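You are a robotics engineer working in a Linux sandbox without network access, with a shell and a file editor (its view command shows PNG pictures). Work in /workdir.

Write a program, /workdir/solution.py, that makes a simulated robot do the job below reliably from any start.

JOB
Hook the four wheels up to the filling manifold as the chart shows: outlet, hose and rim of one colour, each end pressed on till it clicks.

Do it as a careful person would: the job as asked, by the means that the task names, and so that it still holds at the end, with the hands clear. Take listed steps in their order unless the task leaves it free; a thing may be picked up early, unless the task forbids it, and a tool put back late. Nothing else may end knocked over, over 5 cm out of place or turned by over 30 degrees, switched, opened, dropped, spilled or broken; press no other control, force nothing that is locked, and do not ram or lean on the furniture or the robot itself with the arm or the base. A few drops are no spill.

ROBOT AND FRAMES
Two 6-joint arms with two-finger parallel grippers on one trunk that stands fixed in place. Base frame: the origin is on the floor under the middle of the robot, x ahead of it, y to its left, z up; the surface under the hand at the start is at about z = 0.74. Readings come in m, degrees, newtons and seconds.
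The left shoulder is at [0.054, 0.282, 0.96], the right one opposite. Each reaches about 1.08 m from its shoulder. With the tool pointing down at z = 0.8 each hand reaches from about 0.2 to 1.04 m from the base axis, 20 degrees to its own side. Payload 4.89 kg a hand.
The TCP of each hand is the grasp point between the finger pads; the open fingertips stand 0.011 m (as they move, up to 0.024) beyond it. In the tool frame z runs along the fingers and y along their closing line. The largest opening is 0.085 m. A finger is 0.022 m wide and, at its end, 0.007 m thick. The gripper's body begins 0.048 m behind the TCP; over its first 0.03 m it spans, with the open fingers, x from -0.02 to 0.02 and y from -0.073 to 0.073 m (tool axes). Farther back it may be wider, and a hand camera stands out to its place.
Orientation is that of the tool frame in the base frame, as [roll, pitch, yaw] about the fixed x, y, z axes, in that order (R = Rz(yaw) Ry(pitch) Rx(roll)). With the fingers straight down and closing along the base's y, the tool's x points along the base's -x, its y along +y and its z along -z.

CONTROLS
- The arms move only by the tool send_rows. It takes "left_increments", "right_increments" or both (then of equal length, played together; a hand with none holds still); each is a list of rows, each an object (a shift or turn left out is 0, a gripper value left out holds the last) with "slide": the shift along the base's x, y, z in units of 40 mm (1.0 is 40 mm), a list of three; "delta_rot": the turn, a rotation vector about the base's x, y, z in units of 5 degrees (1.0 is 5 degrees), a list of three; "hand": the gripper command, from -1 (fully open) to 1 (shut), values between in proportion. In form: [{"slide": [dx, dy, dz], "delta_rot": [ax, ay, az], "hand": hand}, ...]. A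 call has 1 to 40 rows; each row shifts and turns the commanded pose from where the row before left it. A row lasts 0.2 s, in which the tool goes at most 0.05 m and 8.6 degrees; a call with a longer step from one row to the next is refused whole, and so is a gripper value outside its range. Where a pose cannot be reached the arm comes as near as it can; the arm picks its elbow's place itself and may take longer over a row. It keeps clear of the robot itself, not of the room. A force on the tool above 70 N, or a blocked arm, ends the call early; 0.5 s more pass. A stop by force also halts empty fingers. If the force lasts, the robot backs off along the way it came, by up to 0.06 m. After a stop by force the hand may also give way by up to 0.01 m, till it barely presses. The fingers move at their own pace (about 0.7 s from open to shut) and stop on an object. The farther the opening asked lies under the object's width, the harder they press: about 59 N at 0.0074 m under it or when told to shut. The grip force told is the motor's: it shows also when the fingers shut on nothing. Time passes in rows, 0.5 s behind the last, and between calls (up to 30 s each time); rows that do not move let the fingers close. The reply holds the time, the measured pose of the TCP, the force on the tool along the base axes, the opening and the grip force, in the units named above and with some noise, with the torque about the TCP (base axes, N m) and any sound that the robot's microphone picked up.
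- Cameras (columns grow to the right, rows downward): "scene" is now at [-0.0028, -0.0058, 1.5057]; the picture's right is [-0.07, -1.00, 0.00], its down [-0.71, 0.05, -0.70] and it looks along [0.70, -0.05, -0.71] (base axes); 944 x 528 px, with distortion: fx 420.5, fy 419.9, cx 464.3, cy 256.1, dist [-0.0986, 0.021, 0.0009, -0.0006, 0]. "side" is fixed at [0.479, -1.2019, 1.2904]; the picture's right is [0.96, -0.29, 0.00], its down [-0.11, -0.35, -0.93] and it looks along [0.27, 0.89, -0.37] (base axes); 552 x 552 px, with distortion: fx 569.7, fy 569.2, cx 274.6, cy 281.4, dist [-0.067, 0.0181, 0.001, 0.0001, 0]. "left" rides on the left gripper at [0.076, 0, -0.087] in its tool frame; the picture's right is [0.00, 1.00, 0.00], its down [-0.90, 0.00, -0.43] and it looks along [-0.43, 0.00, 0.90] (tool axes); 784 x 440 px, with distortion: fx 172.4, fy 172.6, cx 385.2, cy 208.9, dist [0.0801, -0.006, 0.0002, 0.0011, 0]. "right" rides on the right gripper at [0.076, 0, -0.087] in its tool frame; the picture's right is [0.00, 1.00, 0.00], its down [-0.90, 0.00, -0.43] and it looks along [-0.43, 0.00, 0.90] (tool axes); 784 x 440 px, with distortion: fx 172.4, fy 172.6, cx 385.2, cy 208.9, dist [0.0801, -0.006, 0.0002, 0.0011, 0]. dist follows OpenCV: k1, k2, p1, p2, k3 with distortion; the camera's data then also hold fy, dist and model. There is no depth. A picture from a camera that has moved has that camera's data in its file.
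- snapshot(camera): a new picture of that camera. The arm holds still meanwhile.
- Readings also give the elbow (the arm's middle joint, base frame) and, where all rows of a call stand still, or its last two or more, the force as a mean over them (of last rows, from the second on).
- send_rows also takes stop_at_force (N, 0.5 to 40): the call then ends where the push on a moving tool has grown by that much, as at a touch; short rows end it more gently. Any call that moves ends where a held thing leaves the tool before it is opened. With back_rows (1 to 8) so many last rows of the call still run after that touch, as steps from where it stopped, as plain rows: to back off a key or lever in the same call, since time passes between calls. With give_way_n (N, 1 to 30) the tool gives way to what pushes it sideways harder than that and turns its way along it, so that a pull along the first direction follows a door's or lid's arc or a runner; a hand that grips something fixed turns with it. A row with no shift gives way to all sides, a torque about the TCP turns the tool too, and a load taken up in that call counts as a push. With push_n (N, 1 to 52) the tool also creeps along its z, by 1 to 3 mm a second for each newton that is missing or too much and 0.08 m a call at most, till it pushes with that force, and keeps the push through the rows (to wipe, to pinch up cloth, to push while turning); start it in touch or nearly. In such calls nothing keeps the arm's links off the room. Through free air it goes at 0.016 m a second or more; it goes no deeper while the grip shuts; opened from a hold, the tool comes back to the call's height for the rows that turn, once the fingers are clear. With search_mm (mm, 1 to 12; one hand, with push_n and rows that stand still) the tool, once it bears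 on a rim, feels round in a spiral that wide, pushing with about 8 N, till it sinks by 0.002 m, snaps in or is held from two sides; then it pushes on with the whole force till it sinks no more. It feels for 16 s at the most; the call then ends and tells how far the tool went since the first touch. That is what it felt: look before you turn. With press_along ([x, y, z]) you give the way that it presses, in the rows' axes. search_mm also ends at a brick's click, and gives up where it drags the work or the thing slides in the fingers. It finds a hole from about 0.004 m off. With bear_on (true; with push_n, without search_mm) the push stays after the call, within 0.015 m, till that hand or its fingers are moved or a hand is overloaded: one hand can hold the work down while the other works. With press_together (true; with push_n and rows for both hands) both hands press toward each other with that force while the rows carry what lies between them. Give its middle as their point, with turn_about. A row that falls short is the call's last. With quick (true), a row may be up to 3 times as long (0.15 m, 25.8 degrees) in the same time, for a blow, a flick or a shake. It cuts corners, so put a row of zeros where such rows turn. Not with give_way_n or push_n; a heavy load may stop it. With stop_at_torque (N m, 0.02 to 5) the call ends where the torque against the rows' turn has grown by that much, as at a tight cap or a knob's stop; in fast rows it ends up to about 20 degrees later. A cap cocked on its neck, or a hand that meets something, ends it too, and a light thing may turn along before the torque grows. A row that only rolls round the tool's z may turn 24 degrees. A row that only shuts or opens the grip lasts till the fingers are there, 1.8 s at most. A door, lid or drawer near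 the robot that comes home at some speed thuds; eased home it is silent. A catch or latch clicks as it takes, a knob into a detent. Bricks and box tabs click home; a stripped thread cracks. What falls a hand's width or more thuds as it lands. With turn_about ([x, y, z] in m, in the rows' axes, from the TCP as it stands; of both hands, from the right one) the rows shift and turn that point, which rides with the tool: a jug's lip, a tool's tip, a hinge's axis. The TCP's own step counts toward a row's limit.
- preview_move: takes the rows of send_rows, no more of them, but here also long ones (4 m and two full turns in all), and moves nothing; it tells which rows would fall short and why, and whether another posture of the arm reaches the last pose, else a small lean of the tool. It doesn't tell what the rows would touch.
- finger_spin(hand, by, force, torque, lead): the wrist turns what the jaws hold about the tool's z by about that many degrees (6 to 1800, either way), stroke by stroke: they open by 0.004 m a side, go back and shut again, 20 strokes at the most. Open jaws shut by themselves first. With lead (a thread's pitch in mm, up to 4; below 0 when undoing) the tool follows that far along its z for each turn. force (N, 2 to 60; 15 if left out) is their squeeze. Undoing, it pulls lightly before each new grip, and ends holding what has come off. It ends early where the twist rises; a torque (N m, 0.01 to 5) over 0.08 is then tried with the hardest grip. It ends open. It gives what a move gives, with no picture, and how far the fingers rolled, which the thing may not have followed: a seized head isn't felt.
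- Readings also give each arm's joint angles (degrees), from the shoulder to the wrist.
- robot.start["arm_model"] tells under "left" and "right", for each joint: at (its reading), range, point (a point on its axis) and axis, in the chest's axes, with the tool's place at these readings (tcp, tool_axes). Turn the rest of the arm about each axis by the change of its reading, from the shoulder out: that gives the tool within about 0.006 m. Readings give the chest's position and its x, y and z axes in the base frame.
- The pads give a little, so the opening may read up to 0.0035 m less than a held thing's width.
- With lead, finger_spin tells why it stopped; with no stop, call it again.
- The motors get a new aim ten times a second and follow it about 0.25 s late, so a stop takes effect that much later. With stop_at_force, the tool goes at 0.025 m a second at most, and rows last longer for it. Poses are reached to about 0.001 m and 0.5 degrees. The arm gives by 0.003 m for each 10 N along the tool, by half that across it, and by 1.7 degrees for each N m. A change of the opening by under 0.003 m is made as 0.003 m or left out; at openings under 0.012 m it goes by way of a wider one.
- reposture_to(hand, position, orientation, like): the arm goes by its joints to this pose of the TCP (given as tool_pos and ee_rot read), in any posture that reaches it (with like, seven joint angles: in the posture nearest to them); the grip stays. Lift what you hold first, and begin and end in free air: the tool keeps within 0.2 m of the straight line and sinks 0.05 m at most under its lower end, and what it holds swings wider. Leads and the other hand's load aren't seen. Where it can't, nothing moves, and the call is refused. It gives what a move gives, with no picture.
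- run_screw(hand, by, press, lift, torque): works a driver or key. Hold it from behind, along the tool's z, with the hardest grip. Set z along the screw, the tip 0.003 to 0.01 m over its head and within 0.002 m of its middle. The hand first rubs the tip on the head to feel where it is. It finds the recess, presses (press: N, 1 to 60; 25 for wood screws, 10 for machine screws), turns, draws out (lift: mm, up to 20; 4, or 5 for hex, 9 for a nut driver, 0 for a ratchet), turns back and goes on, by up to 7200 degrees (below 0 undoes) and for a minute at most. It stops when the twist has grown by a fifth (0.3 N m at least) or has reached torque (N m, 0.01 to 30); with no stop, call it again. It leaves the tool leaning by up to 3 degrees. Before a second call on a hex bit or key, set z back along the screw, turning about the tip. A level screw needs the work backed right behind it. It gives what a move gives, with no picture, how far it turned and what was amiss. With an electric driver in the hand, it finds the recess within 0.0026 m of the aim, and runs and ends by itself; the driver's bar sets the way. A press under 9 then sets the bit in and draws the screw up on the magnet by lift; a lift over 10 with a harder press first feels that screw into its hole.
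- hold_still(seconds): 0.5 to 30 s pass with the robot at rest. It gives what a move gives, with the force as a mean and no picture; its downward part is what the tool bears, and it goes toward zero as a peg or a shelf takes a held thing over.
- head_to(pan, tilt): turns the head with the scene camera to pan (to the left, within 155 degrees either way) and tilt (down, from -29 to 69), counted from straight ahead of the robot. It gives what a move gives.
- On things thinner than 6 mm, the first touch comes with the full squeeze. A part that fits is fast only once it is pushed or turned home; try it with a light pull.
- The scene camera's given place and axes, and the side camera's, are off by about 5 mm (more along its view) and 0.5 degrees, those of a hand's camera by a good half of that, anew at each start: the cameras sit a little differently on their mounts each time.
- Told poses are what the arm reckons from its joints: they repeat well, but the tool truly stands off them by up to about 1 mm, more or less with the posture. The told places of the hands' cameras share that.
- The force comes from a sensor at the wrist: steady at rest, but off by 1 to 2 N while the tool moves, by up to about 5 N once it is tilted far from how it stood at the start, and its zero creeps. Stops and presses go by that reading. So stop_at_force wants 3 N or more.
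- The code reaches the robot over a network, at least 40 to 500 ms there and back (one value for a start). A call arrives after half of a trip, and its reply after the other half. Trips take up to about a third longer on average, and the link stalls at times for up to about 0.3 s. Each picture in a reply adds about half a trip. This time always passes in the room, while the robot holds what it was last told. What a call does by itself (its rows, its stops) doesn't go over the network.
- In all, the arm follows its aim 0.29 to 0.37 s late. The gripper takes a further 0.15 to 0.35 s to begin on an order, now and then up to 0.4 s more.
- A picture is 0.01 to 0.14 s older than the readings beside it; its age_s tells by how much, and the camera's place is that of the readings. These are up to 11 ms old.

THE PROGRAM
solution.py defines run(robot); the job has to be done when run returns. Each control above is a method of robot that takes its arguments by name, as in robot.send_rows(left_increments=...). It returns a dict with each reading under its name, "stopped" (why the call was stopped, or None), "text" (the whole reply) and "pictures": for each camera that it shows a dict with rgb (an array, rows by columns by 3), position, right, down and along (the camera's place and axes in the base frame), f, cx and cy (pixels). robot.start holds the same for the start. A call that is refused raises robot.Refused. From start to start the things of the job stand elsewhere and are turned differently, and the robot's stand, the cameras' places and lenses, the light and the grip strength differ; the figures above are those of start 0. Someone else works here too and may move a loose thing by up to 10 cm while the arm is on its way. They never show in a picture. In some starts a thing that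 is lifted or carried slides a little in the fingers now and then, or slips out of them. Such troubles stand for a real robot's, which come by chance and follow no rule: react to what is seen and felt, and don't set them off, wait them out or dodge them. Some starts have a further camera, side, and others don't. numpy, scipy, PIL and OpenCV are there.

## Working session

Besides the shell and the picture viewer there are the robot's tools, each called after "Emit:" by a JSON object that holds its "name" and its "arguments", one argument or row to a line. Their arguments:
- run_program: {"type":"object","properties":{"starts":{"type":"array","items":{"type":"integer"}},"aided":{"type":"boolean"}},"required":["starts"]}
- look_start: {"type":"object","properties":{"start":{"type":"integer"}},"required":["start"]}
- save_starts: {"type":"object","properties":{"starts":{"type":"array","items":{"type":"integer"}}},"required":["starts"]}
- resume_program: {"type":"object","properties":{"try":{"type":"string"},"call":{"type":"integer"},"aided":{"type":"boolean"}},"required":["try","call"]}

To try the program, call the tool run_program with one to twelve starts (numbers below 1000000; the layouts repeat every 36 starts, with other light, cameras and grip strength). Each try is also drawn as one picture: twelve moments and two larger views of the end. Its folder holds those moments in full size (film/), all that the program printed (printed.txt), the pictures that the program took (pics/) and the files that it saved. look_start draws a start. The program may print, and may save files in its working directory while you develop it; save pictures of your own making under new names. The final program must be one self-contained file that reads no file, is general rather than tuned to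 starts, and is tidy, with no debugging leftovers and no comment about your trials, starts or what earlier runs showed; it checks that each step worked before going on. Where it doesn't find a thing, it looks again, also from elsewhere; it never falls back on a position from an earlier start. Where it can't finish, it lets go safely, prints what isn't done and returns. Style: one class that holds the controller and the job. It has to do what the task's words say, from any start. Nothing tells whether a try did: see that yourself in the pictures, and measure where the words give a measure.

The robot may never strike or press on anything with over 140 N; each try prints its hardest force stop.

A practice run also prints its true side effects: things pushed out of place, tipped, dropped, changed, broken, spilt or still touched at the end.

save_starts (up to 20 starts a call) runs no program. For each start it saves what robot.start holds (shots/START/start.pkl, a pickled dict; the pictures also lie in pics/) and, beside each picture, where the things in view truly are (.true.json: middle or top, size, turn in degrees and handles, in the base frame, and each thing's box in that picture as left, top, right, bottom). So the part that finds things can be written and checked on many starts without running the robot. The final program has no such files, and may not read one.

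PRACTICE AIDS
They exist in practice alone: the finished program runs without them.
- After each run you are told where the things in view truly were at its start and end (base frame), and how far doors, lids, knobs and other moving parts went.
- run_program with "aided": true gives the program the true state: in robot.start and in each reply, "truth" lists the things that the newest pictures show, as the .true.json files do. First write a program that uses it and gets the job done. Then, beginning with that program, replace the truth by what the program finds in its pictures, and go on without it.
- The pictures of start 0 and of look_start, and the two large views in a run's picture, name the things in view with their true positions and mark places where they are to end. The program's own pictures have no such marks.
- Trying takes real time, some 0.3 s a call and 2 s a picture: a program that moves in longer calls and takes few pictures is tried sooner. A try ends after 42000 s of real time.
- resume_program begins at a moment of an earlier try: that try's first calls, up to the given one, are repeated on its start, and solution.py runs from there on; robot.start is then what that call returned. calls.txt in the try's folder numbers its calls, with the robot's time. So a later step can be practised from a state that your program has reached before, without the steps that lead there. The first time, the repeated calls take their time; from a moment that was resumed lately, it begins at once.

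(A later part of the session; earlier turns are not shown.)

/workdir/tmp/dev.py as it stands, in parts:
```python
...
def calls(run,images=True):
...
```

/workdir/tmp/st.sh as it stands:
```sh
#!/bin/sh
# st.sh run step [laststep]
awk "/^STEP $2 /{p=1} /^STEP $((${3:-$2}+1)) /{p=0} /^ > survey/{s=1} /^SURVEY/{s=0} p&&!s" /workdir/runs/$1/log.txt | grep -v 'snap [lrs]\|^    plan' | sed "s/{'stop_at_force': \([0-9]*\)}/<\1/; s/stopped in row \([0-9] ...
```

```bash
cd /workdir && cat src/a_head.py src/d_arm.py; cp -r src tmp/src_v9; tmp/st.sh 040_start276 1; ls runs/040_start276 runs/040_start276/film; ls runs/040_start276/pics | head -40
```

```text
"""Hooks four wheels up to a filling manifold: outlet, hose and rim of one colour.

The hand cameras find the outlets, the valves and the hose ends by fitting their known shapes to
pictures from several places. Each end is taken with the tool leaning against its axis, stood
upright over its socket and pressed on until it is heard to snap.
"""
from collections import Counter
from functools import lru_cache
from itertools import permutations, product
from types import SimpleNamespace as Record

import cv2
import numpy as np
from scipy.ndimage import gaussian_filter1d, map_coordinates
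from scipy.optimize import least_squares
from scipy.sparse.csgraph import connected_components, dijkstra, minimum_spanning_tree
from scipy.spatial import cKDTree
from scipy.spatial.transform import Rotation

UP = np.array([0.0, 0.0, 1.0])
DOWN = -UP
SIDE = {"left": 1, "right": -1}

# Paint: hue in degrees, hue tolerance as a slope, chroma of the pure paint.
PAINT = {"red": (1, 0.25, 0.60), "yellow": (47, 0.22, 0.62), "green": (138, 0.25, 0.50), "blue": (222, 0.11, 0.54)}
USUAL_GREY = 0.6

# Sizes of the work, in metres.
TABLE = 0.74
TYRE_RADIUS, TYRE_TOP = 0.081, TABLE + 0.046
RIM_RADIUS, RIM_TOP = 0.060, TABLE + 0.042
VALVE_OFFSET, VALVE_TOP = 0.034, TABLE + 0.078
STEM_LENGTH = 0.056
OUTLET_PITCH, OUTLET_TOP = 0.05, TABLE + 0.068
GRIP_WIDTH, FERRULE_WIDTH, HOSE_WIDTH = 0.018, 0.0104, 0.007

# Hose ends, along their axis from the middle of the coloured grip: parts as (from, to, radius,
# material), the tip, the shoulder between grip and ferrule, and the grip's height once it is seated.
FITTING = {
    "plug": Record(tip=0.0355, shoulder=-0.0125, seated=OUTLET_TOP + 0.0205, parts=[
        (-0.032, -0.023, 0.0038, "paint"), (-0.023, -0.0125, 0.0052, "steel"), (-0.0125, 0.0125, 0.0092, "paint"),
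        (0.0125, 0.0205, 0.0083, "steel"), (0.0205, 0.0355, 0.0036, "steel")]),
    "chuck": Record(tip=0.0225, shoulder=-0.0105, seated=VALVE_TOP + 0.013, parts=[
        (-0.03, -0.021, 0.0038, "paint"), (-0.021, -0.0105, 0.0052, "steel"), (-0.0105, 0.0105, 0.0092, "paint"),
        (0.0105, 0.022, 0.0085, "brass")]),
}
# How deep a tip lies once it is inside its socket: at a touch, at a light push (from, to) and at a firm one.
ENTRY = {"plug": Record(touch=0.003, light=(0.0022, 0.0116), firm=0.005),
         "chuck": Record(touch=0.0016, light=(0.0004, 0.0068), firm=0.0018)}
ENDS = list(product(PAINT, FITTING))
INNER_HOSE, OUTER_HOSE = 0.30, 0.44
# A part of a hose that stands out farther than this from the hand droops, and makes a loop when it is laid down.
OVERHANG = 0.125

CARRY = TABLE + 0.165
GOOD_FIT = 0.45
APPROACH = 0.055
OPEN, LET_GO = 0.085, 0.032
ROW_SHIFT, ROW_TURN = 0.035, 8.0

# The head start that a hose gets when the next task is chosen.
BEGUN, IN_THE_WAY = -42, -25

# The hand camera as built, in the tool frame: its place and its right, down and along axes.
CAMERA_PLACE = np.array([0.0757, 0.0, -0.0862])
CAMERA_AXES = np.array([[0, 1, 0], [-0.9027, 0, -0.4303], [-0.4303, 0, 0.9027]])

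# Straight edges of the open gripper's outline on its +y side, in the tool frame.
GRIPPER_EDGES = np.array([
    [[0.00778, 0.04354, 0.01196], [0.0081, 0.04946, 0.01183]],
    [[-0.00638, 0.04298, 0.01178], [0.00586, 0.04308, 0.01202]],
    [[-0.01325, 0.04381, -0.0227], [-0.01355, 0.04411, 0.00785]],
    [[0.0181, 0.02117, -0.05858], [0.01787, 0.03015, -0.0481]],
    [[0.00801, 0.00914, -0.04697], [0.00794, 0.01521, -0.04693]],
    [[0.00486, 0.00182, -0.04693], [0.00758, 0.00732, -0.04695]],
    [[0.00838, 0.05089, 0.01009], [0.00842, 0.0509, 0.00493]],
])


# ---------------------------------------------------------------- geometry

def unit(v):
    v = np.asarray(v, float)
    return v / max(np.linalg.norm(v), 1e-12)


def level(azimuth):
    """The horizontal unit vector at an azimuth in degrees."""
    return np.array([np.cos(np.radians(azimuth)), np.sin(np.radians(azimuth)), 0.0])


def azimuth_of(v):
    return np.degrees(np.arctan2(v[1], v[0]))


def wrap(angle):
    return (angle + 180) % 360 - 180


def turn(axis, degrees):
    return Rotation.from_rotvec(unit(axis) * np.radians(degrees)).as_matrix()


def frame(z, toward_x):
    """The rotation with this z axis whose x axis lies as near as it can to toward_x."""
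    z = unit(z)
    x = unit(toward_x - z * (z @ toward_x))
    return np.column_stack([x, np.cross(z, x), z])


def across(axis):
    """Two unit vectors square to the axis; the first is the one that points most upward."""
    return frame(axis, UP if abs(axis[2]) < 0.999 else level(0)).T[:2]


def at_height(point, z):
    return np.array([point[0], point[1], z])


CIRCLE = np.column_stack([np.cos(np.arange(16) * np.pi / 8), np.sin(np.arange(16) * np.pi / 8)])
DIRECTIONS = np.array([np.sqrt(1 - z * z) * level(137.508 * i) + z * UP for i, z in enumerate(np.linspace(-1, 1, 500))])


def cone(origin, axis, start, end, radius, end_radius=None):
    """Points on both end circles of a round part."""
    ring = 1.013 * CIRCLE @ across(axis)
    return np.vstack([origin + axis * start + ring * radius, origin + axis * end + ring * (end_radius or radius)])


def finger_reach(opening):
    """How far the fingertips stand beyond the TCP."""
    return 0.024 - 0.013 * (max(opening - 0.01, 0) / 0.075) ** 2


def gripper_blocks(opening):
    """The gripper as blocks in the tool frame, each (z, x from, x to, y from, y to) at both its ends."""
    w, tip = opening / 2, finger_reach(opening)
    knee = -0.068 - 0.6 * (0.024 - tip)
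    finger = [
        [(tip, -0.011, 0.011, w, w + 0.007), (tip - 0.0375, -0.011, 0.011, w, w + 0.007)],
        [(tip - 0.007, -0.009, 0.009, w + 0.005, w + 0.012), (tip - 0.042, -0.011, 0.011, w + 0.005, w + 0.015)],
        [(tip - 0.041, -0.014, 0.014, w, w + 0.032), (knee, -0.014, 0.014, 0.03, 0.069 + 0.05 * w)],
        [(tip - 0.043, -0.0195, 0.0195, w, w + 0.014), (-0.062, -0.0195, 0.0195, 0.007, 0.03)],
        [(knee, -0.014, 0.014, 0.03, 0.069), (-0.095, -0.014, 0.014, 0.03, 0.045 + 0.5 * w)],
    ]
    mirrored = [[(z, x0, x1, -y1, -y0) for z, x0, x1, y0, y1 in block] for block in finger]
    return finger + mirrored + [
        [(-0.048, -0.014, 0.014, -0.022, 0.022), (-0.092, -0.022, 0.022, -0.04, 0.04)],
        [(-0.092, -0.036, 0.036, -0.036, 0.036), (-0.16, -0.036, 0.036, -0.036, 0.036)],
        [(-0.08, -0.061, -0.035, -0.019, 0.019), (-0.126, -0.061, -0.035, -0.019, 0.019)],
        [(-0.08, 0.068, 0.092, -0.021, 0.021), (-0.12, 0.04, 0.102, -0.021, 0.021)],
    ]


def block_points(block, spacing):
    """A grid of points through a block."""
    ends = np.array(block)
    counts = [int(size / spacing) + 2 for size in
              (np.ptp(ends[:, 0]), np.max(ends[:, 2] - ends[:, 1]), np.max(ends[:, 4] - ends[:, 3]))]
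    s, u, v = (g.ravel() for g in np.meshgrid(*(np.linspace(0, 1, n) for n in counts)))
    z, x0, x1, y0, y1 = (ends[0] + s[:, None] * (ends[1] - ends[0])).T
    return np.column_stack([x0 + u * (x1 - x0), y0 + v * (y1 - y0), z])


# ---------------------------------------------------------------- the arms

def leaning(azimuth, lean):
    """The tool pointing down with its camera looking toward an azimuth, leaning that way by some degrees."""
    return turn(UP, azimuth) @ turn((0, 1, 0), -lean) @ np.diag([-1.0, 1.0, -1.0])


def posture(hand, position, rotation):
    """The arm at a pose: its wrist angles, the middles of its wrist joints and the reach it has to spare."""
    side, z = SIDE[hand], rotation[:, 2]
    last = position - 0.2418 * z
    from_base = last - (0.06, 0.42 * side, 0.96)
    heading = azimuth_of(from_base) + side * np.degrees(np.arcsin(min(0.134 / np.hypot(*from_base[:2]), 1)))
    ahead, left = level(heading), level(heading + 90)
    link = unit(np.cross(z, left))
    middle = last - 0.1 * link
    span = np.hypot((from_base - 0.1 * link) @ ahead, middle[2] - 0.96)
    angles = np.degrees([np.radians(heading), np.arctan2(link[2], link @ ahead), np.arcsin(z @ left),
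                         np.arctan2(np.cross(link, rotation[:, 0]) @ z, -link @ rotation[:, 0])])
    return Record(angles=angles, joints=np.array([last, middle, middle + 0.127 * side * left]), spare=0.817 - span)


def wrist_rotation(angles):
    """The tool's rotation at the wrist angles that posture gives."""
    heading, pitch, sway, roll = angles
    return (Rotation.from_euler("ZYX", [heading, -pitch, sway], degrees=True).as_matrix()
            @ turn(UP, roll) @ np.diag([-1.0, 1.0, -1.0]))


def reachable(hand, position, rotation, spare=0.012):
    arm = posture(hand, position, rotation)
    _, pitch, sway, roll = arm.angles
    return arm.spare > spare and abs(pitch) < 95 and -72 < sway * SIDE[hand] < 51 and abs(roll) < 168


def within_reach(hand, pose):
    """The pose, drawn in toward the shoulder as far as the arm's reach asks."""
    position, rotation = pose
    inward = unit(np.array([0.06, 0.42 * SIDE[hand], position[2]]) - position)
    for _ in range(60):
        if posture(hand, position, rotation).spare > 0.014:
            break
        position = position + 0.01 * inward
    return position, rotation


def between(hand, start, end, step):
    """Poses from one to another, a row apart, with the wrist's joints turning evenly."""
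    first, last = posture(hand, *start).angles, posture(hand, *end).angles
    count = 1 + int(max(np.linalg.norm(end[0] - start[0]) / step, np.abs(last - first).sum() / ROW_TURN))
    return [(start[0] + (end[0] - start[0]) * part, wrist_rotation(first + (last - first) * part))
            for part in np.arange(1, count + 1) / count]


def path_through(hand, poses, step):
    """Poses a row apart that lead through some given ones."""
    return poses[:1] + [pose for start, end in zip(poses, poses[1:]) for pose in between(hand, start, end, step)]


def nearest(poses, pose):
    """The index of the one among some poses that is most like a given one."""
    return np.argmin([np.linalg.norm(position - pose[0]) + 0.05 * np.linalg.norm(rotation - pose[1])
                      for position, rotation in poses])


def rows_through(poses):
    return [{"slide": ((p1 - p0) / 0.04).tolist(),
             "delta_rot": (Rotation.from_matrix(r1 @ r0.T).as_rotvec(degrees=True) / 5).tolist()}
            for (p0, r0), (p1, r1) in zip(poses, poses[1:])]


def grip_value(opening):
    return float(np.interp(opening, [0, 0.0195, 0.0405, OPEN], [1, 0.55, 0.05, -1]))
STEP 1 left red hose cost 17.3 | grasp c1.1 slant 90 open 0.036 az 131 at [0.78 0.12 0.78] beyond 0.15 | hang True to [0.73 0.12 0.77] az 90
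 > lay_anew
 > take
   #14 l t57 36  [0.7991, 0.1532, 1.0198] F [-0.2, 3.2, -0.1] w 0.0355  
   #15 l t66 7 <6 [0.7995, 0.1509, 0.8363] F [-0.5, 2.8, 0.3] w 0.0355  
   #16 l t68 2 <6 [0.7924, 0.1329, 0.8107] F [-1.1, 3.0, 0.9] w 0.0355  
   #17 l t70 7 <7 [0.7859, 0.1199, 0.7923] F [-0.5, 2.5, 0.0] w 0.0355  
   #18 l t72 1  [0.7837, 0.1188, 0.7951] F [-8.9, -0.9, 9.0] w 0.0056  
TAKE [-0.0042  0.      0.0122] [ 1. -0. -0.] m0.00 0.0056
 > carry
   #19 l t95 26 <5 [0.6804, 0.4035, 1.1736] F [0.6, 0.3, -0.2] w 0.0053  
   #20 l t120 39 <5 [0.7297, 0.1212, 0.8064] F [-0.8, 2.3, 0.9] w 0.0053  
CARRY True
   #21 l t123 7 <4 [0.7298, 0.1173, 0.7723] F [-0.3, 0.8, 1.7] w 0.0053 STOP 7  
   #22 l t125 1  [0.7297, 0.1177, 0.7718] F [0.2, 0.9, 1.1] w 0.0324  
   #23 l t127 6  [0.7294, 0.1178, 0.8114] F [0.5, 1.4, -0.6] w 0.0324  
LAID
 > withdraw
   #24 l t136 7 <5 [0.7292, 0.1177, 1.0204] F [0.6, 0.9, -0.8] w 0.0324  
   #25 l t140 17  [0.6799, 0.2201, 1.0202] F [0.8, -0.2, 0.1] w 0.0324  
SURVEY True on  {'red hose': 1}
    end green plug [0.6785 0.1014 0.7492] [ 0.14  0.99 -0.  ] m0.16 centre [0.679 0.108 0.749] None
    end green chuck [ 0.6441 -0.3717  0.7492] [-0.06 -1.   -0.  ] m0.22 centre [ 0.644 -0.373  0.749] None
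    end blue plug [ 0.7272 -0.1003  0.7492] [-0.01  1.   -0.  ] m0.15 centre [ 0.727 -0.094  0.749] None
    end blue chuck [ 0.7338 -0.4422  0.7492] [ 0.03 -1.   -0.  ] m0.22 centre [ 0.734 -0.443  0.749] None
    end yellow chuck [0.7203 0.0383 0.7492] [ 0.27 -0.96 -0.  ] m0.21 centre [0.721 0.037 0.749] None
    end yellow plug [0.6309 0.3694 0.7492] [-0.21  0.98  0.  ] m0.13 centre [0.63  0.376 0.749] None
runs/040_start276:
calls.pkl
calls.txt
film
film.png
log.txt
pics
printed.txt
scene01.pkl
scene02.pkl
scene03.pkl
scene04.pkl
scene05.pkl
scene06.pkl
scene07.pkl
scene08.pkl
scene09.pkl
scene10.pkl
scene11.pkl
scene12.pkl
scene13.pkl
solution.py

runs/040_start276/film:
00_0s.png
01_66s.png
02_136s.png
03_172s.png
04_244s.png
05_318s.png
06_405s.png
07_535s.png
08_659s.png
09_785s.png
10_972s.png
11_1184s.png
000_left.json
000_left.png
000_right.json
000_right.png
000_scene.json
000_scene.png
000_side.json
000_side.png
002_left.json
002_left.png
003_right.json
003_right.png
005_left.json
005_left.png
006_right.json
006_right.png
009_left.json
009_left.png
010_right.json
010_right.png
012_left.json
012_left.png
013_right.json
013_right.png
036_left.json
036_left.png
037_right.json
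037_right.png
039_left.json
039_left.png
040_right.json
040_right.png
042_left.json
042_left.png
043_right.json
043_right.png
045_left.json
045_left.png
047_right.json
047_right.png
```

```bash
cd /workdir && python3 -c "
import cv2,numpy as np
ims=[cv2.imread('runs/040_start276/film/'+f) for f in ['00_0s.png','01_66s.png','02_136s.png','03_172s.png']]
print([i.shape for i in ims])
cv2.imwrite('tmp/o.png',np.vstack([np.hstack(ims[:2]),np.hstack(ims[2:])]))
"; cat runs/040_start276/printed.txt | tail -20
```

```text
[(400, 640, 3), (400, 640, 3), (400, 640, 3), (400, 640, 3)]
Not done: these hose ends are not clicked on: red plug, red chuck
```

View /workdir/tmp/o.png

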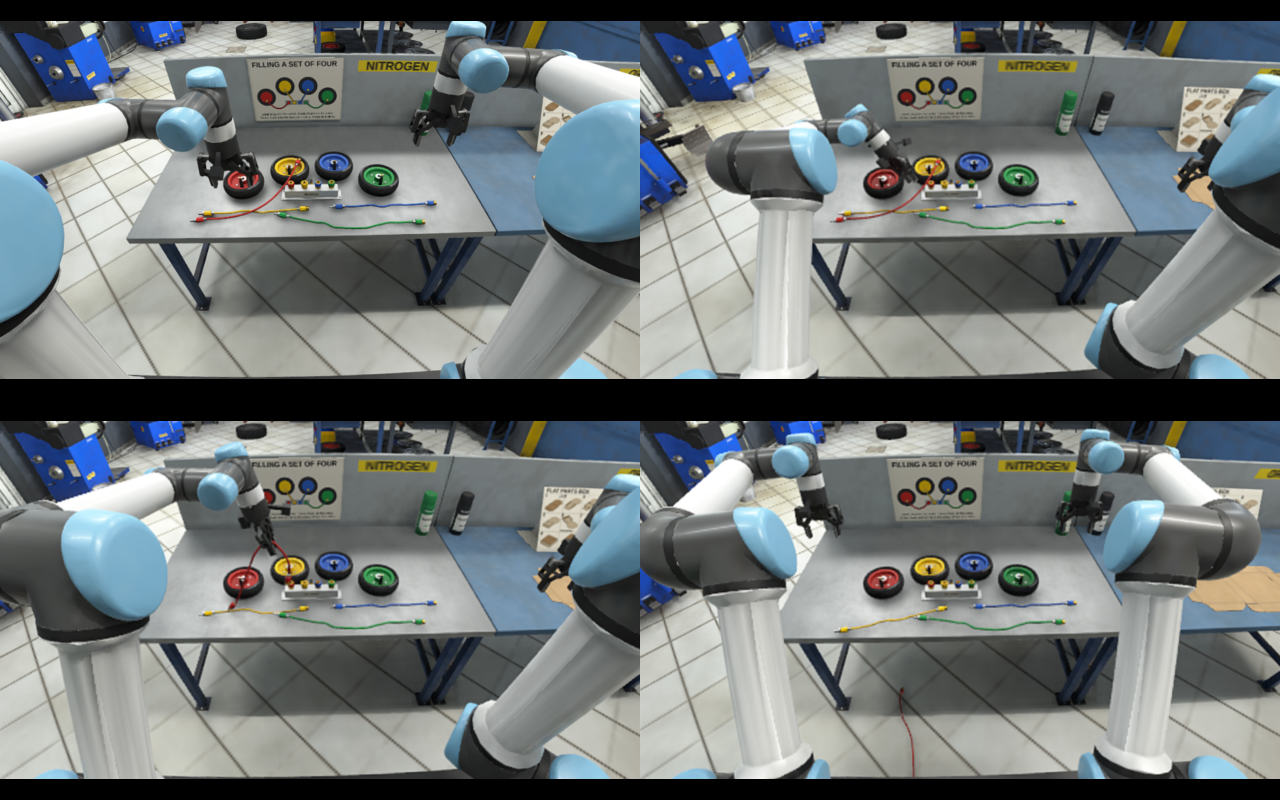

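```bash
cd /workdir && python3 -c "
import cv2,numpy as np
im=cv2.imread('runs/040_start276/film/02_136s.png')
cv2.imwrite('tmp/o.png',cv2.resize(im[40:240,170:370],None,fx=4,fy=4,interpolation=cv2.INTER_CUBIC))
"; sed -n 14,40p runs/040_start276/calls.txt | cut -c1-260; cat tmp/replay.py; cat tmp/st.sh; cat build.sh
```

```text
14 57.2 s send_rows
15 65.5 s send_rows
16 67.8 s send_rows
17 70.0 s send_rows
18 72.2 s send_rows
19 95.1 s send_rows
20 120.5 s send_rows
21 123.0 s send_rows
22 124.6 s send_rows
23 126.6 s send_rows
24 135.9 s send_rows
25 140.1 s send_rows
26 144.3 s send_rows
27 144.4 s snapshot
28 144.5 s snapshot
29 146.6 s send_rows
30 146.7 s snapshot
31 146.8 s snapshot
32 149.1 s send_rows
33 149.2 s snapshot
34 149.3 s snapshot
35 151.8 s send_rows
36 151.9 s snapshot
37 152.0 s snapshot
38 171.7 s send_rows
39 171.8 s snapshot
40 172.0 s snapshot
import sys; sys.path.insert(0,'tmp')
from dev import *
run,a,b,piece=sys.argv[1],int(sys.argv[2]),int(sys.argv[3]),int(sys.argv[4])
C=calls(run,images=False)
seq=[(i,n,kw) for i,(n,kw,r) in enumerate(C) if a<=i<=b and n=='send_rows']
open('solution.py','w').write('''import numpy as np
SEQ=%r
def run(robot):
    for i,n,kw in SEQ:
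        keys=[k for k in kw if 'incr' in k]; h=keys[0].split('_')[0]; N=len(kw[keys[0]])
        for f in range(0,N,%d):
            r=robot.send_rows(**{k:(v[f:f+%d] if k in keys else v) for k,v in kw.items()})
            print(i,f,r[h+'_tool_pos'],r[h+'_force'],r[h+'_moment'],r['stopped'],'thud' in r['text'])
            if N>3: robot.snapshot(camera='scene'); robot.snapshot(camera=h)
'''%(seq,piece,piece))
#!/bin/sh
# st.sh run step [laststep]
awk "/^STEP $2 /{p=1} /^STEP $((${3:-$2}+1)) /{p=0} /^ > survey/{s=1} /^SURVEY/{s=0} p&&!s" /workdir/runs/$1/log.txt | grep -v 'snap [lrs]\|^    plan' | sed "s/{'stop_at_force': \([0-9]*\)}/<\1/; s/stopped in row \([0-9]*\) ([a-z]* hand): the force.*changed/STOP \1/" | cut -c1-170
#!/bin/sh
cd /workdir
if [ "$1" = final ]; then cat src/*.py > solution.py; else cat src/*.py tmp/dev_tail.py tmp/dev_job.py > solution.py; [ -n "$1" ] && echo "$1" >> solution.py; fi
python -c "exec(open('solution.py').read())"
```

View /workdir/tmp/o.png

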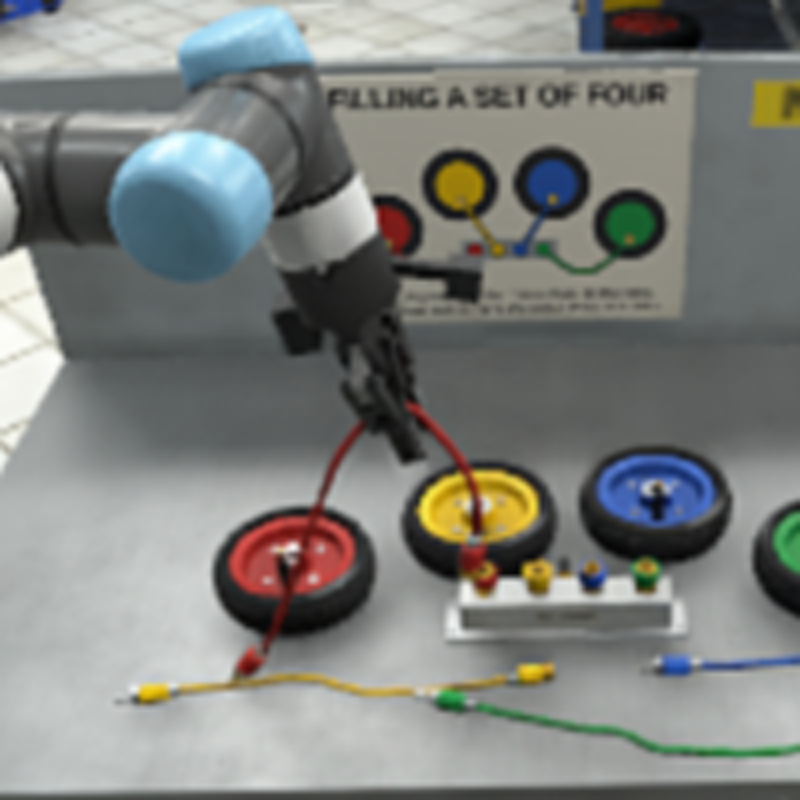

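```bash
cd /workdir && python3 - <<'E'
import sys; sys.path.insert(0,'tmp')
from dev import *
C=calls('runs/040_start276',images=False)
seq=[(i,n,kw) for i,(n,kw,r) in enumerate(C) if 20<=i<=24 and n=='send_rows']
open('solution.py','w').write('''import numpy as np
SEQ=%r
def run(robot):
    for i,n,kw in SEQ:
        keys=[k for k in kw if 'incr' in k]; h=keys[0].split('_')[0]; N=len(kw[keys[0]])
        P=40 if i<23 else 3
        for f in range(0,N,P):
            r=robot.send_rows(**{k:(v[f:f+P] if k in keys else v) for k,v in kw.items()})
            print(i,f,r[h+'_tool_pos'],r[h+'_force'],r[h+'_moment'],r['stopped'],'thud' in r['text'])
            robot.snapshot(camera='scene'); robot.snapshot(camera=h)
'''%(seq,))
E
```

```text
(no output)
```

Emit:
{"name": "resume_program", "arguments": {
  "try": "040_start276",
  "call": 19
}}

```text
start 276: the program ran to its end; ended at 141 s after 24 calls; force stops 0; side effects: fh red hose is still touched; picture: runs/041_start276/film.png
truly, at the start (base frame, m): red filling hose middle [0.759, 0.185, 0.768]; red hose plug middle [0.675, 0.404, 0.749], turned -171.0 degrees; red valve chuck middle [0.94, 0.054, 0.791], turned 72.0 degrees; green filling hose middle [0.649, -0.134, 0.744]; green hose plug middle [0.692, 0.108, 0.749], turned 171.0 degrees; green valve chuck middle [0.645, -0.373, 0.749], turned -179.0 degrees; yellow filling hose middle [0.715, 0.203, 0.745]; yellow hose plug middle [0.705, 0.382, 0.749], turned -170.0 degrees; yellow valve chuck middle [0.72, 0.032, 0.749], turned -174.0 degrees; blue filling hose middle [0.734, -0.272, 0.745]; blue hose plug middle [0.728, -0.093, 0.749], turned -170.0 degrees; blue valve chuck middle [0.736, -0.443, 0.749], turned -173.0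 degrees; red-rimmed wheel middle [0.855, 0.265, 0.779], turned -90.0 degrees; green-rimmed wheel middle [0.855, -0.265, 0.779], turned -90.0 degrees; yellow-rimmed wheel middle [0.926, 0.087, 0.779], turned -89.0 degrees
truly, at the end (base frame, m): red filling hose middle [0.717, 0.164, 0.941]; red hose plug middle [0.724, 0.285, 0.764], turned 78.0 degrees; red valve chuck middle [0.712, 0.076, 0.9], turned 100.0 degrees; green filling hose middle [0.648, -0.134, 0.744]; green hose plug middle [0.691, 0.108, 0.749], turned 164.0 degrees; green valve chuck middle [0.645, -0.373, 0.749], turned 176.0 degrees; yellow filling hose middle [0.713, 0.203, 0.745]; yellow hose plug middle [0.705, 0.38, 0.749], turned -171.0 degrees; yellow valve chuck middle [0.721, 0.033, 0.749], turned -167.0 degrees; blue filling hose middle [0.734, -0.272, 0.745]; blue hose plug middle [0.728, -0.093, 0.749], turned -170.0 degrees; blue valve chuck middle [0.736, -0.443, 0.749], turned -173.0 degrees; red-rimmed wheel middle [0.855, 0.265, 0.779], turned -90.0 degrees; yellow-rimmed wheel middle [0.926, 0.087, 0.779], turned -89.0 degrees; blue-rimmed wheel middle [0.948, -0.095, 0.779], turned -90.0 degrees
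20 0 [0.7297, 0.1215, 0.8065] [-1.2, 2.4, 0.5] [-0.22, -0.07, 0.15] None False
21 0 [0.7295, 0.1177, 0.7722] [-0.4, 1.9, 1.9] [-0.19, 0.02, 0.01] stopped in row 7 (left hand): the force on the tool changed by as much as was asked; the commanded pose now lies on the row's line, as far along as the tool got False
22 0 [0.7297, 0.1179, 0.7714] [0.1, 1.3, 0.4] [-0.2, 0.02, 0.02] None False
23 0 [0.7298, 0.118, 0.7956] [0.2, 1.2, -0.4] [-0.15, 0.06, 0.0] None False
23 3 [0.7297, 0.1181, 0.8115] [-0.1, 1.0, -0.6] [-0.16, 0.01, 0.01] None False
24 0 [0.7295, 0.1176, 0.9159] [-0.3, 1.4, -0.5] [-0.16, -0.03, 0.02] None False
24 3 [0.7292, 0.1182, 1.0204] [-0.2, 1.4, -1.5] [-0.2, -0.01, 0.02] None False
24 6 [0.7293, 0.1181, 1.0202] [-0.1, 1.4, -1.6] [-0.21, 0.01, 0.01] None False
```

```bash
cd /workdir && ls runs/041_start276/pics | grep png; python3 -c "
import cv2,numpy as np,glob
L=sorted(glob.glob('runs/041_start276/pics/*left.png'))[-8:]
ims=[cv2.resize(cv2.imread(f)[60:380,225:545],None,fx=1.25,fy=1.25) for f in L]
S=sorted(glob.glob('runs/041_start276/pics/*scene.png'))[-8:]
sc=[cv2.resize(cv2.imread(f)[120:340,270:490],(400,400)) for f in S]
print(L)
cv2.imwrite('tmp/o.png',np.vstack([np.hstack(ims[:4]),np.hstack(sc[:4]),np.hstack(ims[4:])]))
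"
```

```text
029_scene.png
030_left.png
032_scene.png
033_left.png
035_scene.png
036_left.png
038_scene.png
039_left.png
041_scene.png
042_left.png
044_scene.png
045_left.png
047_scene.png
048_left.png
050_scene.png
051_left.png
['runs/041_start276/pics/030_left.png', 'runs/041_start276/pics/033_left.png', 'runs/041_start276/pics/036_left.png', 'runs/041_start276/pics/039_left.png', 'runs/041_start276/pics/042_left.png', 'runs/041_start276/pics/045_left.png', 'runs/041_start276/pics/048_left.png', 'runs/041_start276/pics/051_left.png']
```

View /workdir/tmp/o.png

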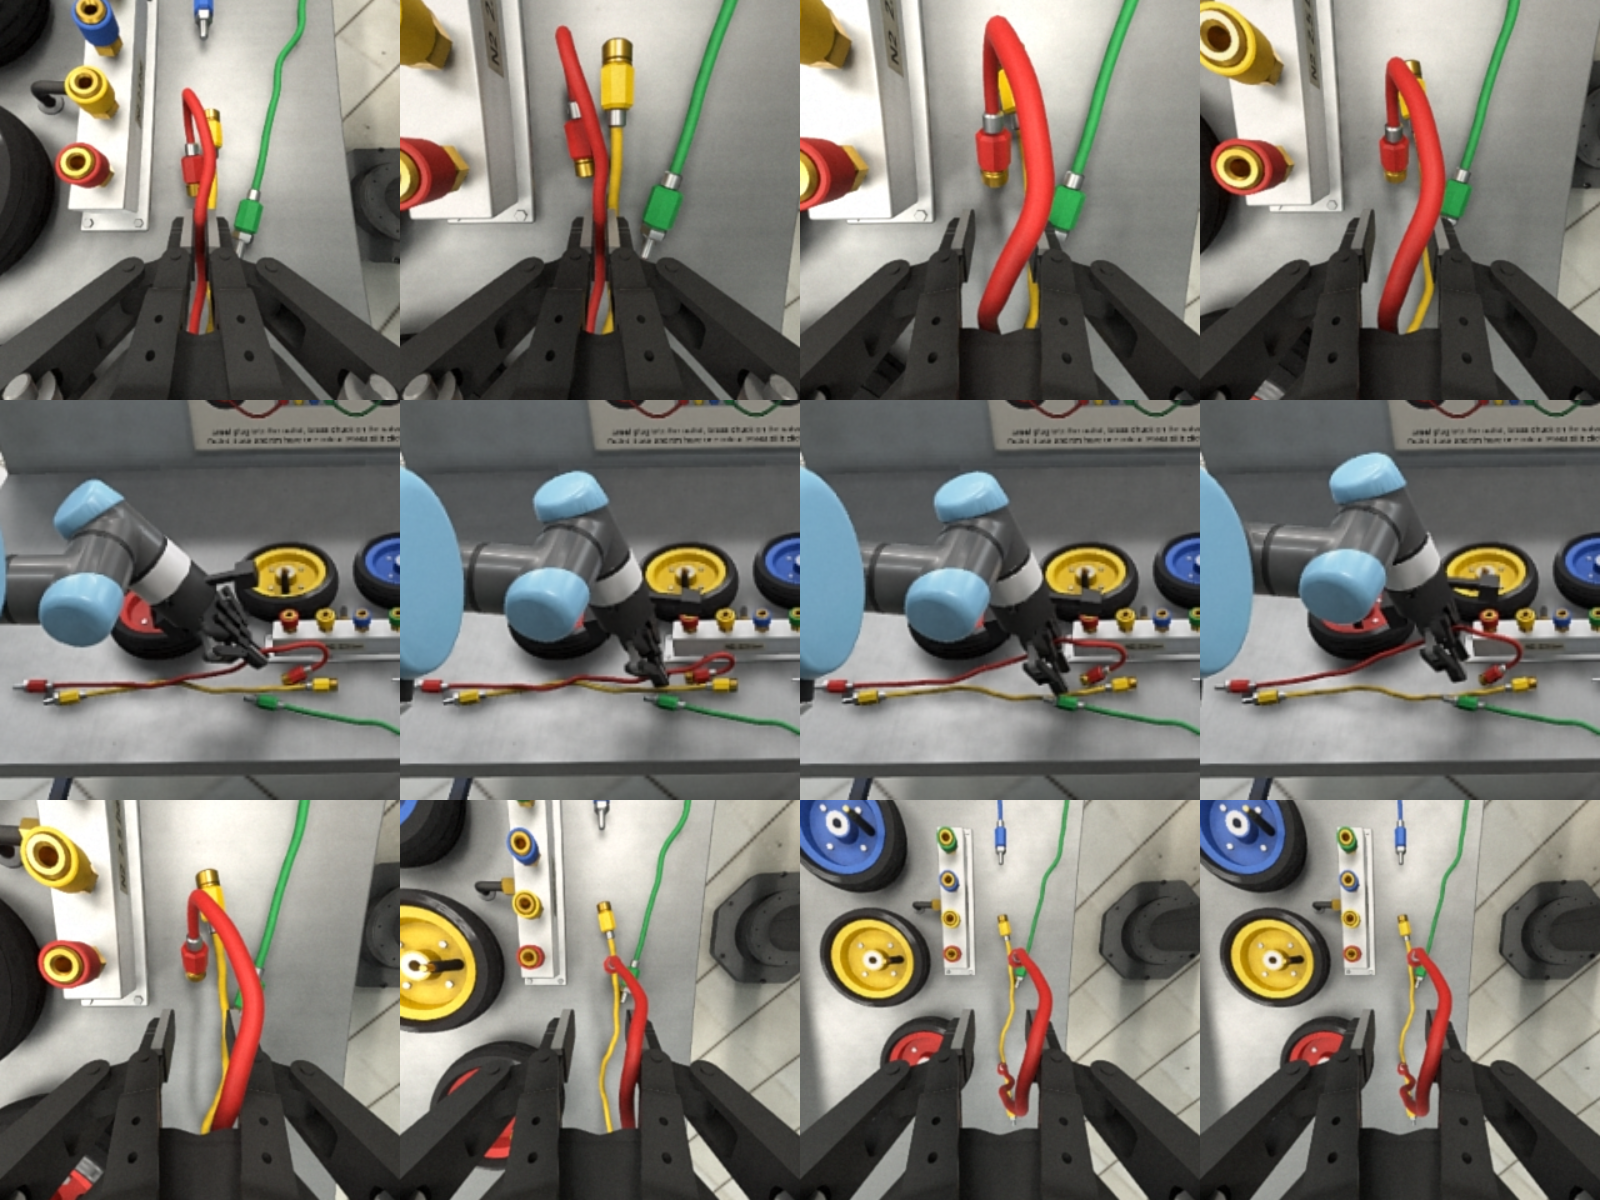

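```bash
cd /workdir && cat src/b_vision.py; cat tmp/dev_job.py; cat tmp/rq.py
```

```text
# ---------------------------------------------------------------- pictures

def lens_of(picture):
    return Record(f=picture["f"], fy=picture.get("fy", picture["f"]), cx=picture["cx"], cy=picture["cy"],
                  dist=np.array(picture.get("dist", np.zeros(5)), float))


def pixels_of(lens, local):
    """Pixels of points given in a camera's own axes; points outside its field land far off."""
    depth = np.maximum(local[..., 2], 1e-4)
    x, y = local[..., 0] / depth, local[..., 1] / depth
    r2 = x * x + y * y
    k1, k2, p1, p2, k3 = lens.dist
    gain = 1 + r2 * (k1 + r2 * (k2 + r2 * k3))
    uv = np.stack([lens.f * (x * gain + 2 * p1 * x * y + p2 * (r2 + 2 * x * x)) + lens.cx,
                   lens.fy * (y * gain + p1 * (r2 + 2 * y * y) + 2 * p2 * x * y) + lens.cy], -1)
    wide = r2 > 8
    uv[wide] = np.stack([x[wide], y[wide]], -1) / np.sqrt(r2[wide])[:, None] * 700 + (lens.cx, lens.cy)
    return uv


def project(view, points):
    return pixels_of(view.lens, (np.atleast_2d(points) - view.place) @ view.axes.T)


def rays_of(view, uv):
    lens = view.lens
    matrix = np.array([[lens.f, 0, lens.cx], [0, lens.fy, lens.cy], [0, 0, 1]])
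    flat = cv2.undistortPointsIter(np.asarray(uv, float).reshape(-1, 1, 2), matrix, lens.dist, None, None,
                                   (3, 30, 1e-8)).reshape(-1, 2)
    return np.column_stack([flat, np.ones(len(flat))]) @ view.axes


def sample(image, uv):
    """The image between its pixels; zero outside."""
    flat = uv.reshape(-1, 2)
    return map_coordinates(image, [flat[:, 1], flat[:, 0]], order=1).reshape(uv.shape[:-1])


def outline_mask(shape, outlines, grow=0):
    """The pixels inside the convex hulls of some sets of image points."""
    mask = np.zeros(shape, np.uint8)
    for uv in outlines:
        cv2.fillConvexPoly(mask, cv2.convexHull(np.round(uv * 8).astype(np.int32)), 1, shift=3)
    return cv2.dilate(mask, np.ones((2 * grow + 1, 2 * grow + 1), np.uint8)).astype(bool)


def paint_maps(rgb, gain):
    """How much of each paint every pixel shows, and its brightness, after balancing the grey and the exposure."""
    rgb = rgb.astype(np.float32)
    some = rgb[::4, ::4].reshape(-1, 3)
    grey = some[(some.max(1) < 245) & (some.min(1) > 60) & (np.ptp(some, axis=1) < 0.25 * some.max(1))]
    if len(grey) > 100:
        rgb /= np.median(grey / grey.mean(1, keepdims=True), 0)
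    red, green, blue = np.moveaxis(gain * rgb, 2, 0)
    value = gain * rgb.max(2)
    u, v = (red - (green + blue) / 2) / (value + 15), 0.866 * (green - blue) / (value + 15)
    maps = {}
    for colour, (hue, slope, chroma) in PAINT.items():
        pure = np.array(cv2.cvtColor(np.float32([[[hue, 1, 1]]]), cv2.COLOR_HSV2RGB)[0, 0], float)
        cos, sin = unit([pure[0] - (pure[1] + pure[2]) / 2, 0.866 * (pure[1] - pure[2])])
        along, off = u * cos + v * sin, v * cos - u * sin
        share = np.clip((along - 0.07) / (0.88 * chroma - 0.07), 0, 1) * np.clip((value - 20) / 45, 0, 1)
        maps[colour] = (share * np.exp(-(off / (0.025 + slope * np.abs(along))) ** 4)).astype(np.float32)
    return maps, value / 255


def camera_mount(pictures):
    """Where a hand camera truly sits (place and axes in the tool frame), from the open gripper's outline.

    The record also holds the camera's lens and the gain that brings its pictures to the usual brightness.
    """
    lens = lens_of(pictures[0])
    greys = [picture["rgb"].max(2) / 255.0 for picture in pictures]
    gain = float(USUAL_GREY / np.median([grey[:len(grey) // 2] for grey in greys]))
    along = np.linspace(0, 1, 7)[None, :, None]
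    half = GRIPPER_EDGES[:, None, 0] * (1 - along) + GRIPPER_EDGES[:, None, 1] * along
    edges = np.concatenate([half, half[:, ::-1] * (1, -1, 1)])

    def mount(x):
        axes = Rotation.from_rotvec(x[:3]).as_matrix() @ CAMERA_AXES
        return Record(place=CAMERA_PLACE + x[3:6], axes=axes, lens=lens, gain=gain)

    run = np.gradient(project(mount(np.zeros(6)), edges), axis=1)
    normal = np.stack([run[..., 1], -run[..., 0]], -1) / np.linalg.norm(run, axis=-1, keepdims=True)
    bright = cv2.GaussianBlur(np.minimum(np.max(greys, 0), 0.45), (0, 0), 2)
    places = 0.0015 * np.array(list(product(range(-9, 10), range(-9, 10), range(-14, 15))))
    outlines = project(mount(np.zeros(6)), edges - places[:, None, None])
    contrast = (sample(bright, outlines + 3 * normal) - sample(bright, outlines - 3 * normal)).mean((1, 2))
    x = np.r_[0, 0, 0, places[contrast.argmax()], 0.5]
    for reach in (8, 5, 3):
        steps = np.arange(-reach, reach + 0.1, 0.25)
        start = project(mount(x), edges)
        lines = start[..., None, :] + steps[:, None] * normal[..., None, :]
        rise = np.array([gaussian_filter1d(sample(grey, lines), 3, order=1, mode="nearest") for grey in greys])
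        weight = np.clip(rise.max(-1) / 0.025 - 0.3, 0, 1)
        peak = np.clip(rise - 0.6 * rise.max(-1, keepdims=True), 0, None) + 1e-12
        peak *= np.abs(steps - steps[rise.argmax(-1)][..., None]) < 2
        found = peak @ steps / peak.sum(-1)

        def misfit(x):
            """The last parameter is how far blur moves all edges outward."""
            off = ((project(mount(x), edges) - start) * normal).sum(-1) + x[6] - found
            return np.r_[(weight * off).ravel() / np.sqrt(len(greys)), x[:3] / 0.001, x[3:6] / 0.02, x[6]]

        x = least_squares(misfit, x, loss="soft_l1", f_scale=reach / 8, x_scale=[0.003] * 6 + [1]).x
    return mount(x)


def tool_rotation(picture):
    return np.array([picture["right"], picture["down"], picture["along"]], float).T @ CAMERA_AXES


def make_view(picture, mount, told_place, opening):
    """A hand camera's picture with its true pose, its paint maps and what the gripper leaves open."""
    rotation = tool_rotation(picture)
    position = picture["position"] - rotation @ told_place
    view = Record(lens=mount.lens, place=position + rotation @ mount.place, axes=mount.axes @ rotation.T,
                  tool=(position, rotation))
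    view.paint, view.value = paint_maps(picture["rgb"], mount.gain)
    blocks = [project(mount, block_points(block, 0.02)) for block in gripper_blocks(opening)[:-2]]
    view.open = (~outline_mask(view.value.shape, blocks, 1)).astype(np.float32)
    view.open[:2] = view.open[-2:] = view.open[:, :2] = view.open[:, -2:] = 0
    return view


def patch_around(view, points, images, weight):
    """The pixels around some points of a view: where they are, what the images show there, their weights."""
    uv = project(view, points)
    size = np.ptp(uv, axis=0).max()
    if size > 400:
        return None
    inside = outline_mask(weight.shape, [uv], int(3 + 0.08 * size)) & (weight > 0)
    stride = 1 + int(np.sqrt(inside.sum() / 2500))
    rows, columns = np.nonzero(inside[::stride, ::stride])
    rows, columns = rows * stride, columns * stride
    if len(rows) < 40:
        return None
    shown = np.column_stack([image[rows, columns] for image in images])
    return Record(view=view, uv=np.column_stack([columns, rows]).astype(np.float32), weight=weight[rows, columns],
                  shown=shown, ground=np.zeros_like(shown), blur=1.6 + 0.7 * stride)


def paint_over(patch, solids):
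    """What a patch would show of convex solids, each (points, values), the farthest drawn first."""
    drawn = patch.ground
    for points, values in sorted(solids, key=lambda solid: -np.linalg.norm(solid[0].mean(0) - patch.view.place)):
        hull = cv2.convexHull(project(patch.view, points).astype(np.float32))[:, 0].astype(float)
        run = np.roll(hull, -1, 0) - hull
        normal = np.column_stack([run[:, 1], -run[:, 0]]) / (np.linalg.norm(run, axis=1)[:, None] + 1e-9)
        outside = (normal @ patch.uv.T - (normal * hull).sum(1)[:, None]).max(0)
        cover = np.clip(0.5 - outside / patch.blur, 0, 1)[:, None]
        drawn = drawn + cover * (np.asarray(values) - drawn)
    return drawn


def misfit_of(solids, patches):
    """The share, 0 to 1, of what is drawn or shown in which solids and patches differ, in all but the worst patches."""
    shares = []
    for patch in patches:
        drawn = paint_over(patch, solids)
        wrong = (np.clip(np.abs(drawn - patch.shown) - 0.2, 0, 0.6) / 0.6).max(1) @ patch.weight
        total = (np.maximum(drawn, patch.shown) - patch.ground).max(1) @ patch.weight
        shares.append((wrong + 5) / (total + 5))
    return np.mean(sorted(shares)[:len(shares) - len(shares) // 3])


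def fit_solids(solids_at, patches, spread, rounds=12):
    """Fits solids to patches. Gives the parameters (zero at first, likely within spread) and the misfit."""
    spread = np.asarray(spread, float)

    def residuals(x):
        solids = solids_at(x)
        parts = [((paint_over(patch, solids) - patch.shown) * patch.weight[:, None]).ravel() for patch in patches]
        return np.concatenate(parts + [0.5 * x / spread])

    x, steps = np.zeros(len(spread)), np.where(spread < 0.01, 0.0002, 0.01)
    for _ in range(rounds):
        now = residuals(x)
        slopes = np.column_stack([residuals(x + step) - now for step in np.diag(steps)])
        trust = 1 / np.sqrt(1 + (now / 0.4) ** 2)
        trust[-len(x):] = 1
        move = np.linalg.solve(slopes.T @ (slopes * trust[:, None]), -slopes.T @ (now * trust))
        x = x + steps * move / max(1, np.abs(move).max() / 15)
        if np.abs(move).max() < 0.3:
            break
    return x, misfit_of(solids_at(x), patches)


def _brief(p):
    if not p: return None
    if not hasattr(p,'grasp'): return '%s %s %s RESEAT cost %.1f az %.0f'%(p.hand,p.fit.colour,p.fit.kind,p.cost,p.seating.azimuth)
    s='%s %s %s cost %.1f | grasp c%.1f slant %d open %.3f az %.0f at %s'%(p.hand,p.fit.colour,p.fit.kind,p.cost,p.grasp.cost,p.grasp.slant,getattr(p.grasp,'opening',0),facing(p.grasp.pose),p.fit.middle.round(2))
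    if getattr(p,"seating",None): return s+' | seat az %.0f c%.1f | hang %s land %s'%(p.seating.azimuth,p.seating.cost,len(p.lift)>1,p.landing[:2].round(2))
    return s+' beyond %.2f | hang %s to %s az %.0f'%(p.fit.beyond,len(p.lift)>1,p.goal[0].round(2),facing(p.goal))
def _fit(f): return f and '%s %s m%.2f'%(f.middle.round(4),f.axis.round(2),getattr(f,'misfit',0))
def _truth(job,colour,kind):
    t=getattr(job.robot,'truth',{}).get(colour+(' hose plug' if kind=='plug' else ' valve chuck'))
    return t and (t['centre'],t['tilt'])
def _centre(f,kind): return f.middle+f.axis*(0.0065 if kind=='plug' else 0.001)
def _wrap(name,after):
    f=getattr(WheelHookUp,name)
    def g(self,*a,**k):
        if name not in('next_plan','find_hoses'): LOG(' >',name)
        r=f(self,*a,**k); after(self,r,*a); return r
    setattr(WheelHookUp,name,g)
def _wrapf(name,after):
    f=globals()[name]
    def g(*a,**k):
        t=_tm.process_time(); r=f(*a,**k); after(r,_tm.process_time()-t,*a); return r
    globals()[name]=g
def _side(job):
    if FILM: job.robot.snapshot(camera='side' if 'side' in job.robot.start['pictures'] else 'scene')
def _surveyed(job,r):
    LOG('SURVEY',r,'on',' '.join(c[0]+k[0] for c,k in sorted(job.scene.on)),{' '.join(k) if isinstance(k,tuple) else k:v for k,v in job.setbacks.items() if v})
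    for (c,k),f in job.scene.ends.items(): LOG('    end',c,k,_fit(f),'centre',_centre(f,k).round(3),_truth(job,c,k))
    job._n=getattr(job,'_n',0)+1; _pk.dump(job.scene,open('scene%02d.pkl'%job._n,'wb')); _side(job)
def _lined(job,r,plan,held):
    LOG('LINED',_fit(held),'->',_fit(r),'socket',job.scene.sockets[plan.fit.colour,plan.fit.kind])
    if r:
        p,R=job.pose(plan.hand); LOG('    centre',(p+R@_centre(r,plan.fit.kind)).round(4),_truth(job,plan.fit.colour,plan.fit.kind))
    _side(job)
FILM=False
_wrap('survey',_surveyed)
_wrapf('press_plan',lambda r,t,s,f,*a:LOG('    plan %.1fs'%t,f.colour,f.kind,_brief(r)))
_wrapf('shift_plan',lambda r,t,s,c,*a:LOG('    plan %.1fs'%t,c,'shift',_brief(r)))
_wrap('reseat',lambda j,r,*a:LOG('RESEATED',r))
_wrap('find_hoses',lambda j,r,*a:r or LOG('INCOMPLETE',len(a[0]),[c+' '+k for c in PAINT for k in FITTING if (c,k) not in j.scene.on and (c,k) not in j.scene.ends]))
_wrap('next_plan',lambda j,r:LOG('STEP',j._n if hasattr(j,'_n') else 0,_brief(r)))
_wrap('take',lambda j,r,p:(LOG('TAKE',_fit(r),j.width(p.hand)),_side(j)))
_wrap('carry',lambda j,r,*a:(LOG('CARRY',r),_side(j)))
_wrap('line_up',_lined)
_wrap('press_on',lambda j,r,*a:(LOG('PRESS',r,[e for e,s in j.pressed.items() if not s.snapped] or ''),_side(j)))
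_wrap('leave',lambda j,r,*a:_side(j))
_wrap('withdraw',lambda j,r,*a:None)
_wrap('retrace',lambda j,r,*a:LOG('RETRACED'))
_wrap('give_back',lambda j,r,*a:LOG('GAVE BACK'))
_wrap('lay_anew',lambda j,r,*a:LOG('LAID'))
_wrap('put_on',lambda j,r,*a:LOG('DONE' if r else 'FAILED'))
_wrapf('refit',lambda r,t,v,s,f:LOG('NEAR',_fit(r),r and (1000*(r.middle-f.middle)).round(1)))
import sys,re; sys.path.insert(0,'tmp')
from dev import *
exec(source())
exec(open('tmp/dev_job.py').read().split('def _fit')[0])
np.set_printoptions(precision=3,suppress=True)
mode=sys.argv[1]
for run in sys.argv[2:]:
    run,*ks=run.split(':')
    for blk in open(run+'/log.txt').read().split('\nSTEP ')[1:]:
        head=blk.split('\n')[0]; w=head.split()
        if w[1]=='None' or 'RESEAT' in head: continue
        k=int(w[0]); c,kind=w[2:4]
        if ks and str(k) not in ks: continue
        s=pickle.load(open(run+'/scene%02d.pkl'%k,'rb')); t=time.time()
        if mode=='first':
            if kind=='hose' or anchor_of(s,c) is not None: continue
            p=press_plan(s,s.ends[c,kind],lambda:0)
        elif mode=='shift':
            if kind!='hose': continue
            p=shift_plan(s,c,lambda:0)
        else:
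            j=WheelHookUp.__new__(WheelHookUp); j.scene=s; j.setbacks=Counter(); j.random=np.random.default_rng(0); j.pressed={e:Record(snapped=True) for e in s.on}
            p=j.next_plan()
        short=lambda x:re.sub(r'slant.*?at \[.*?\]','',x or 'None')
        print(run[5:].replace('_start',':'),k,short(head[len(w[0])+1:]),'\n        ->',short(_brief(p)),'%.1fs'%(time.time()-t),flush=True)
```

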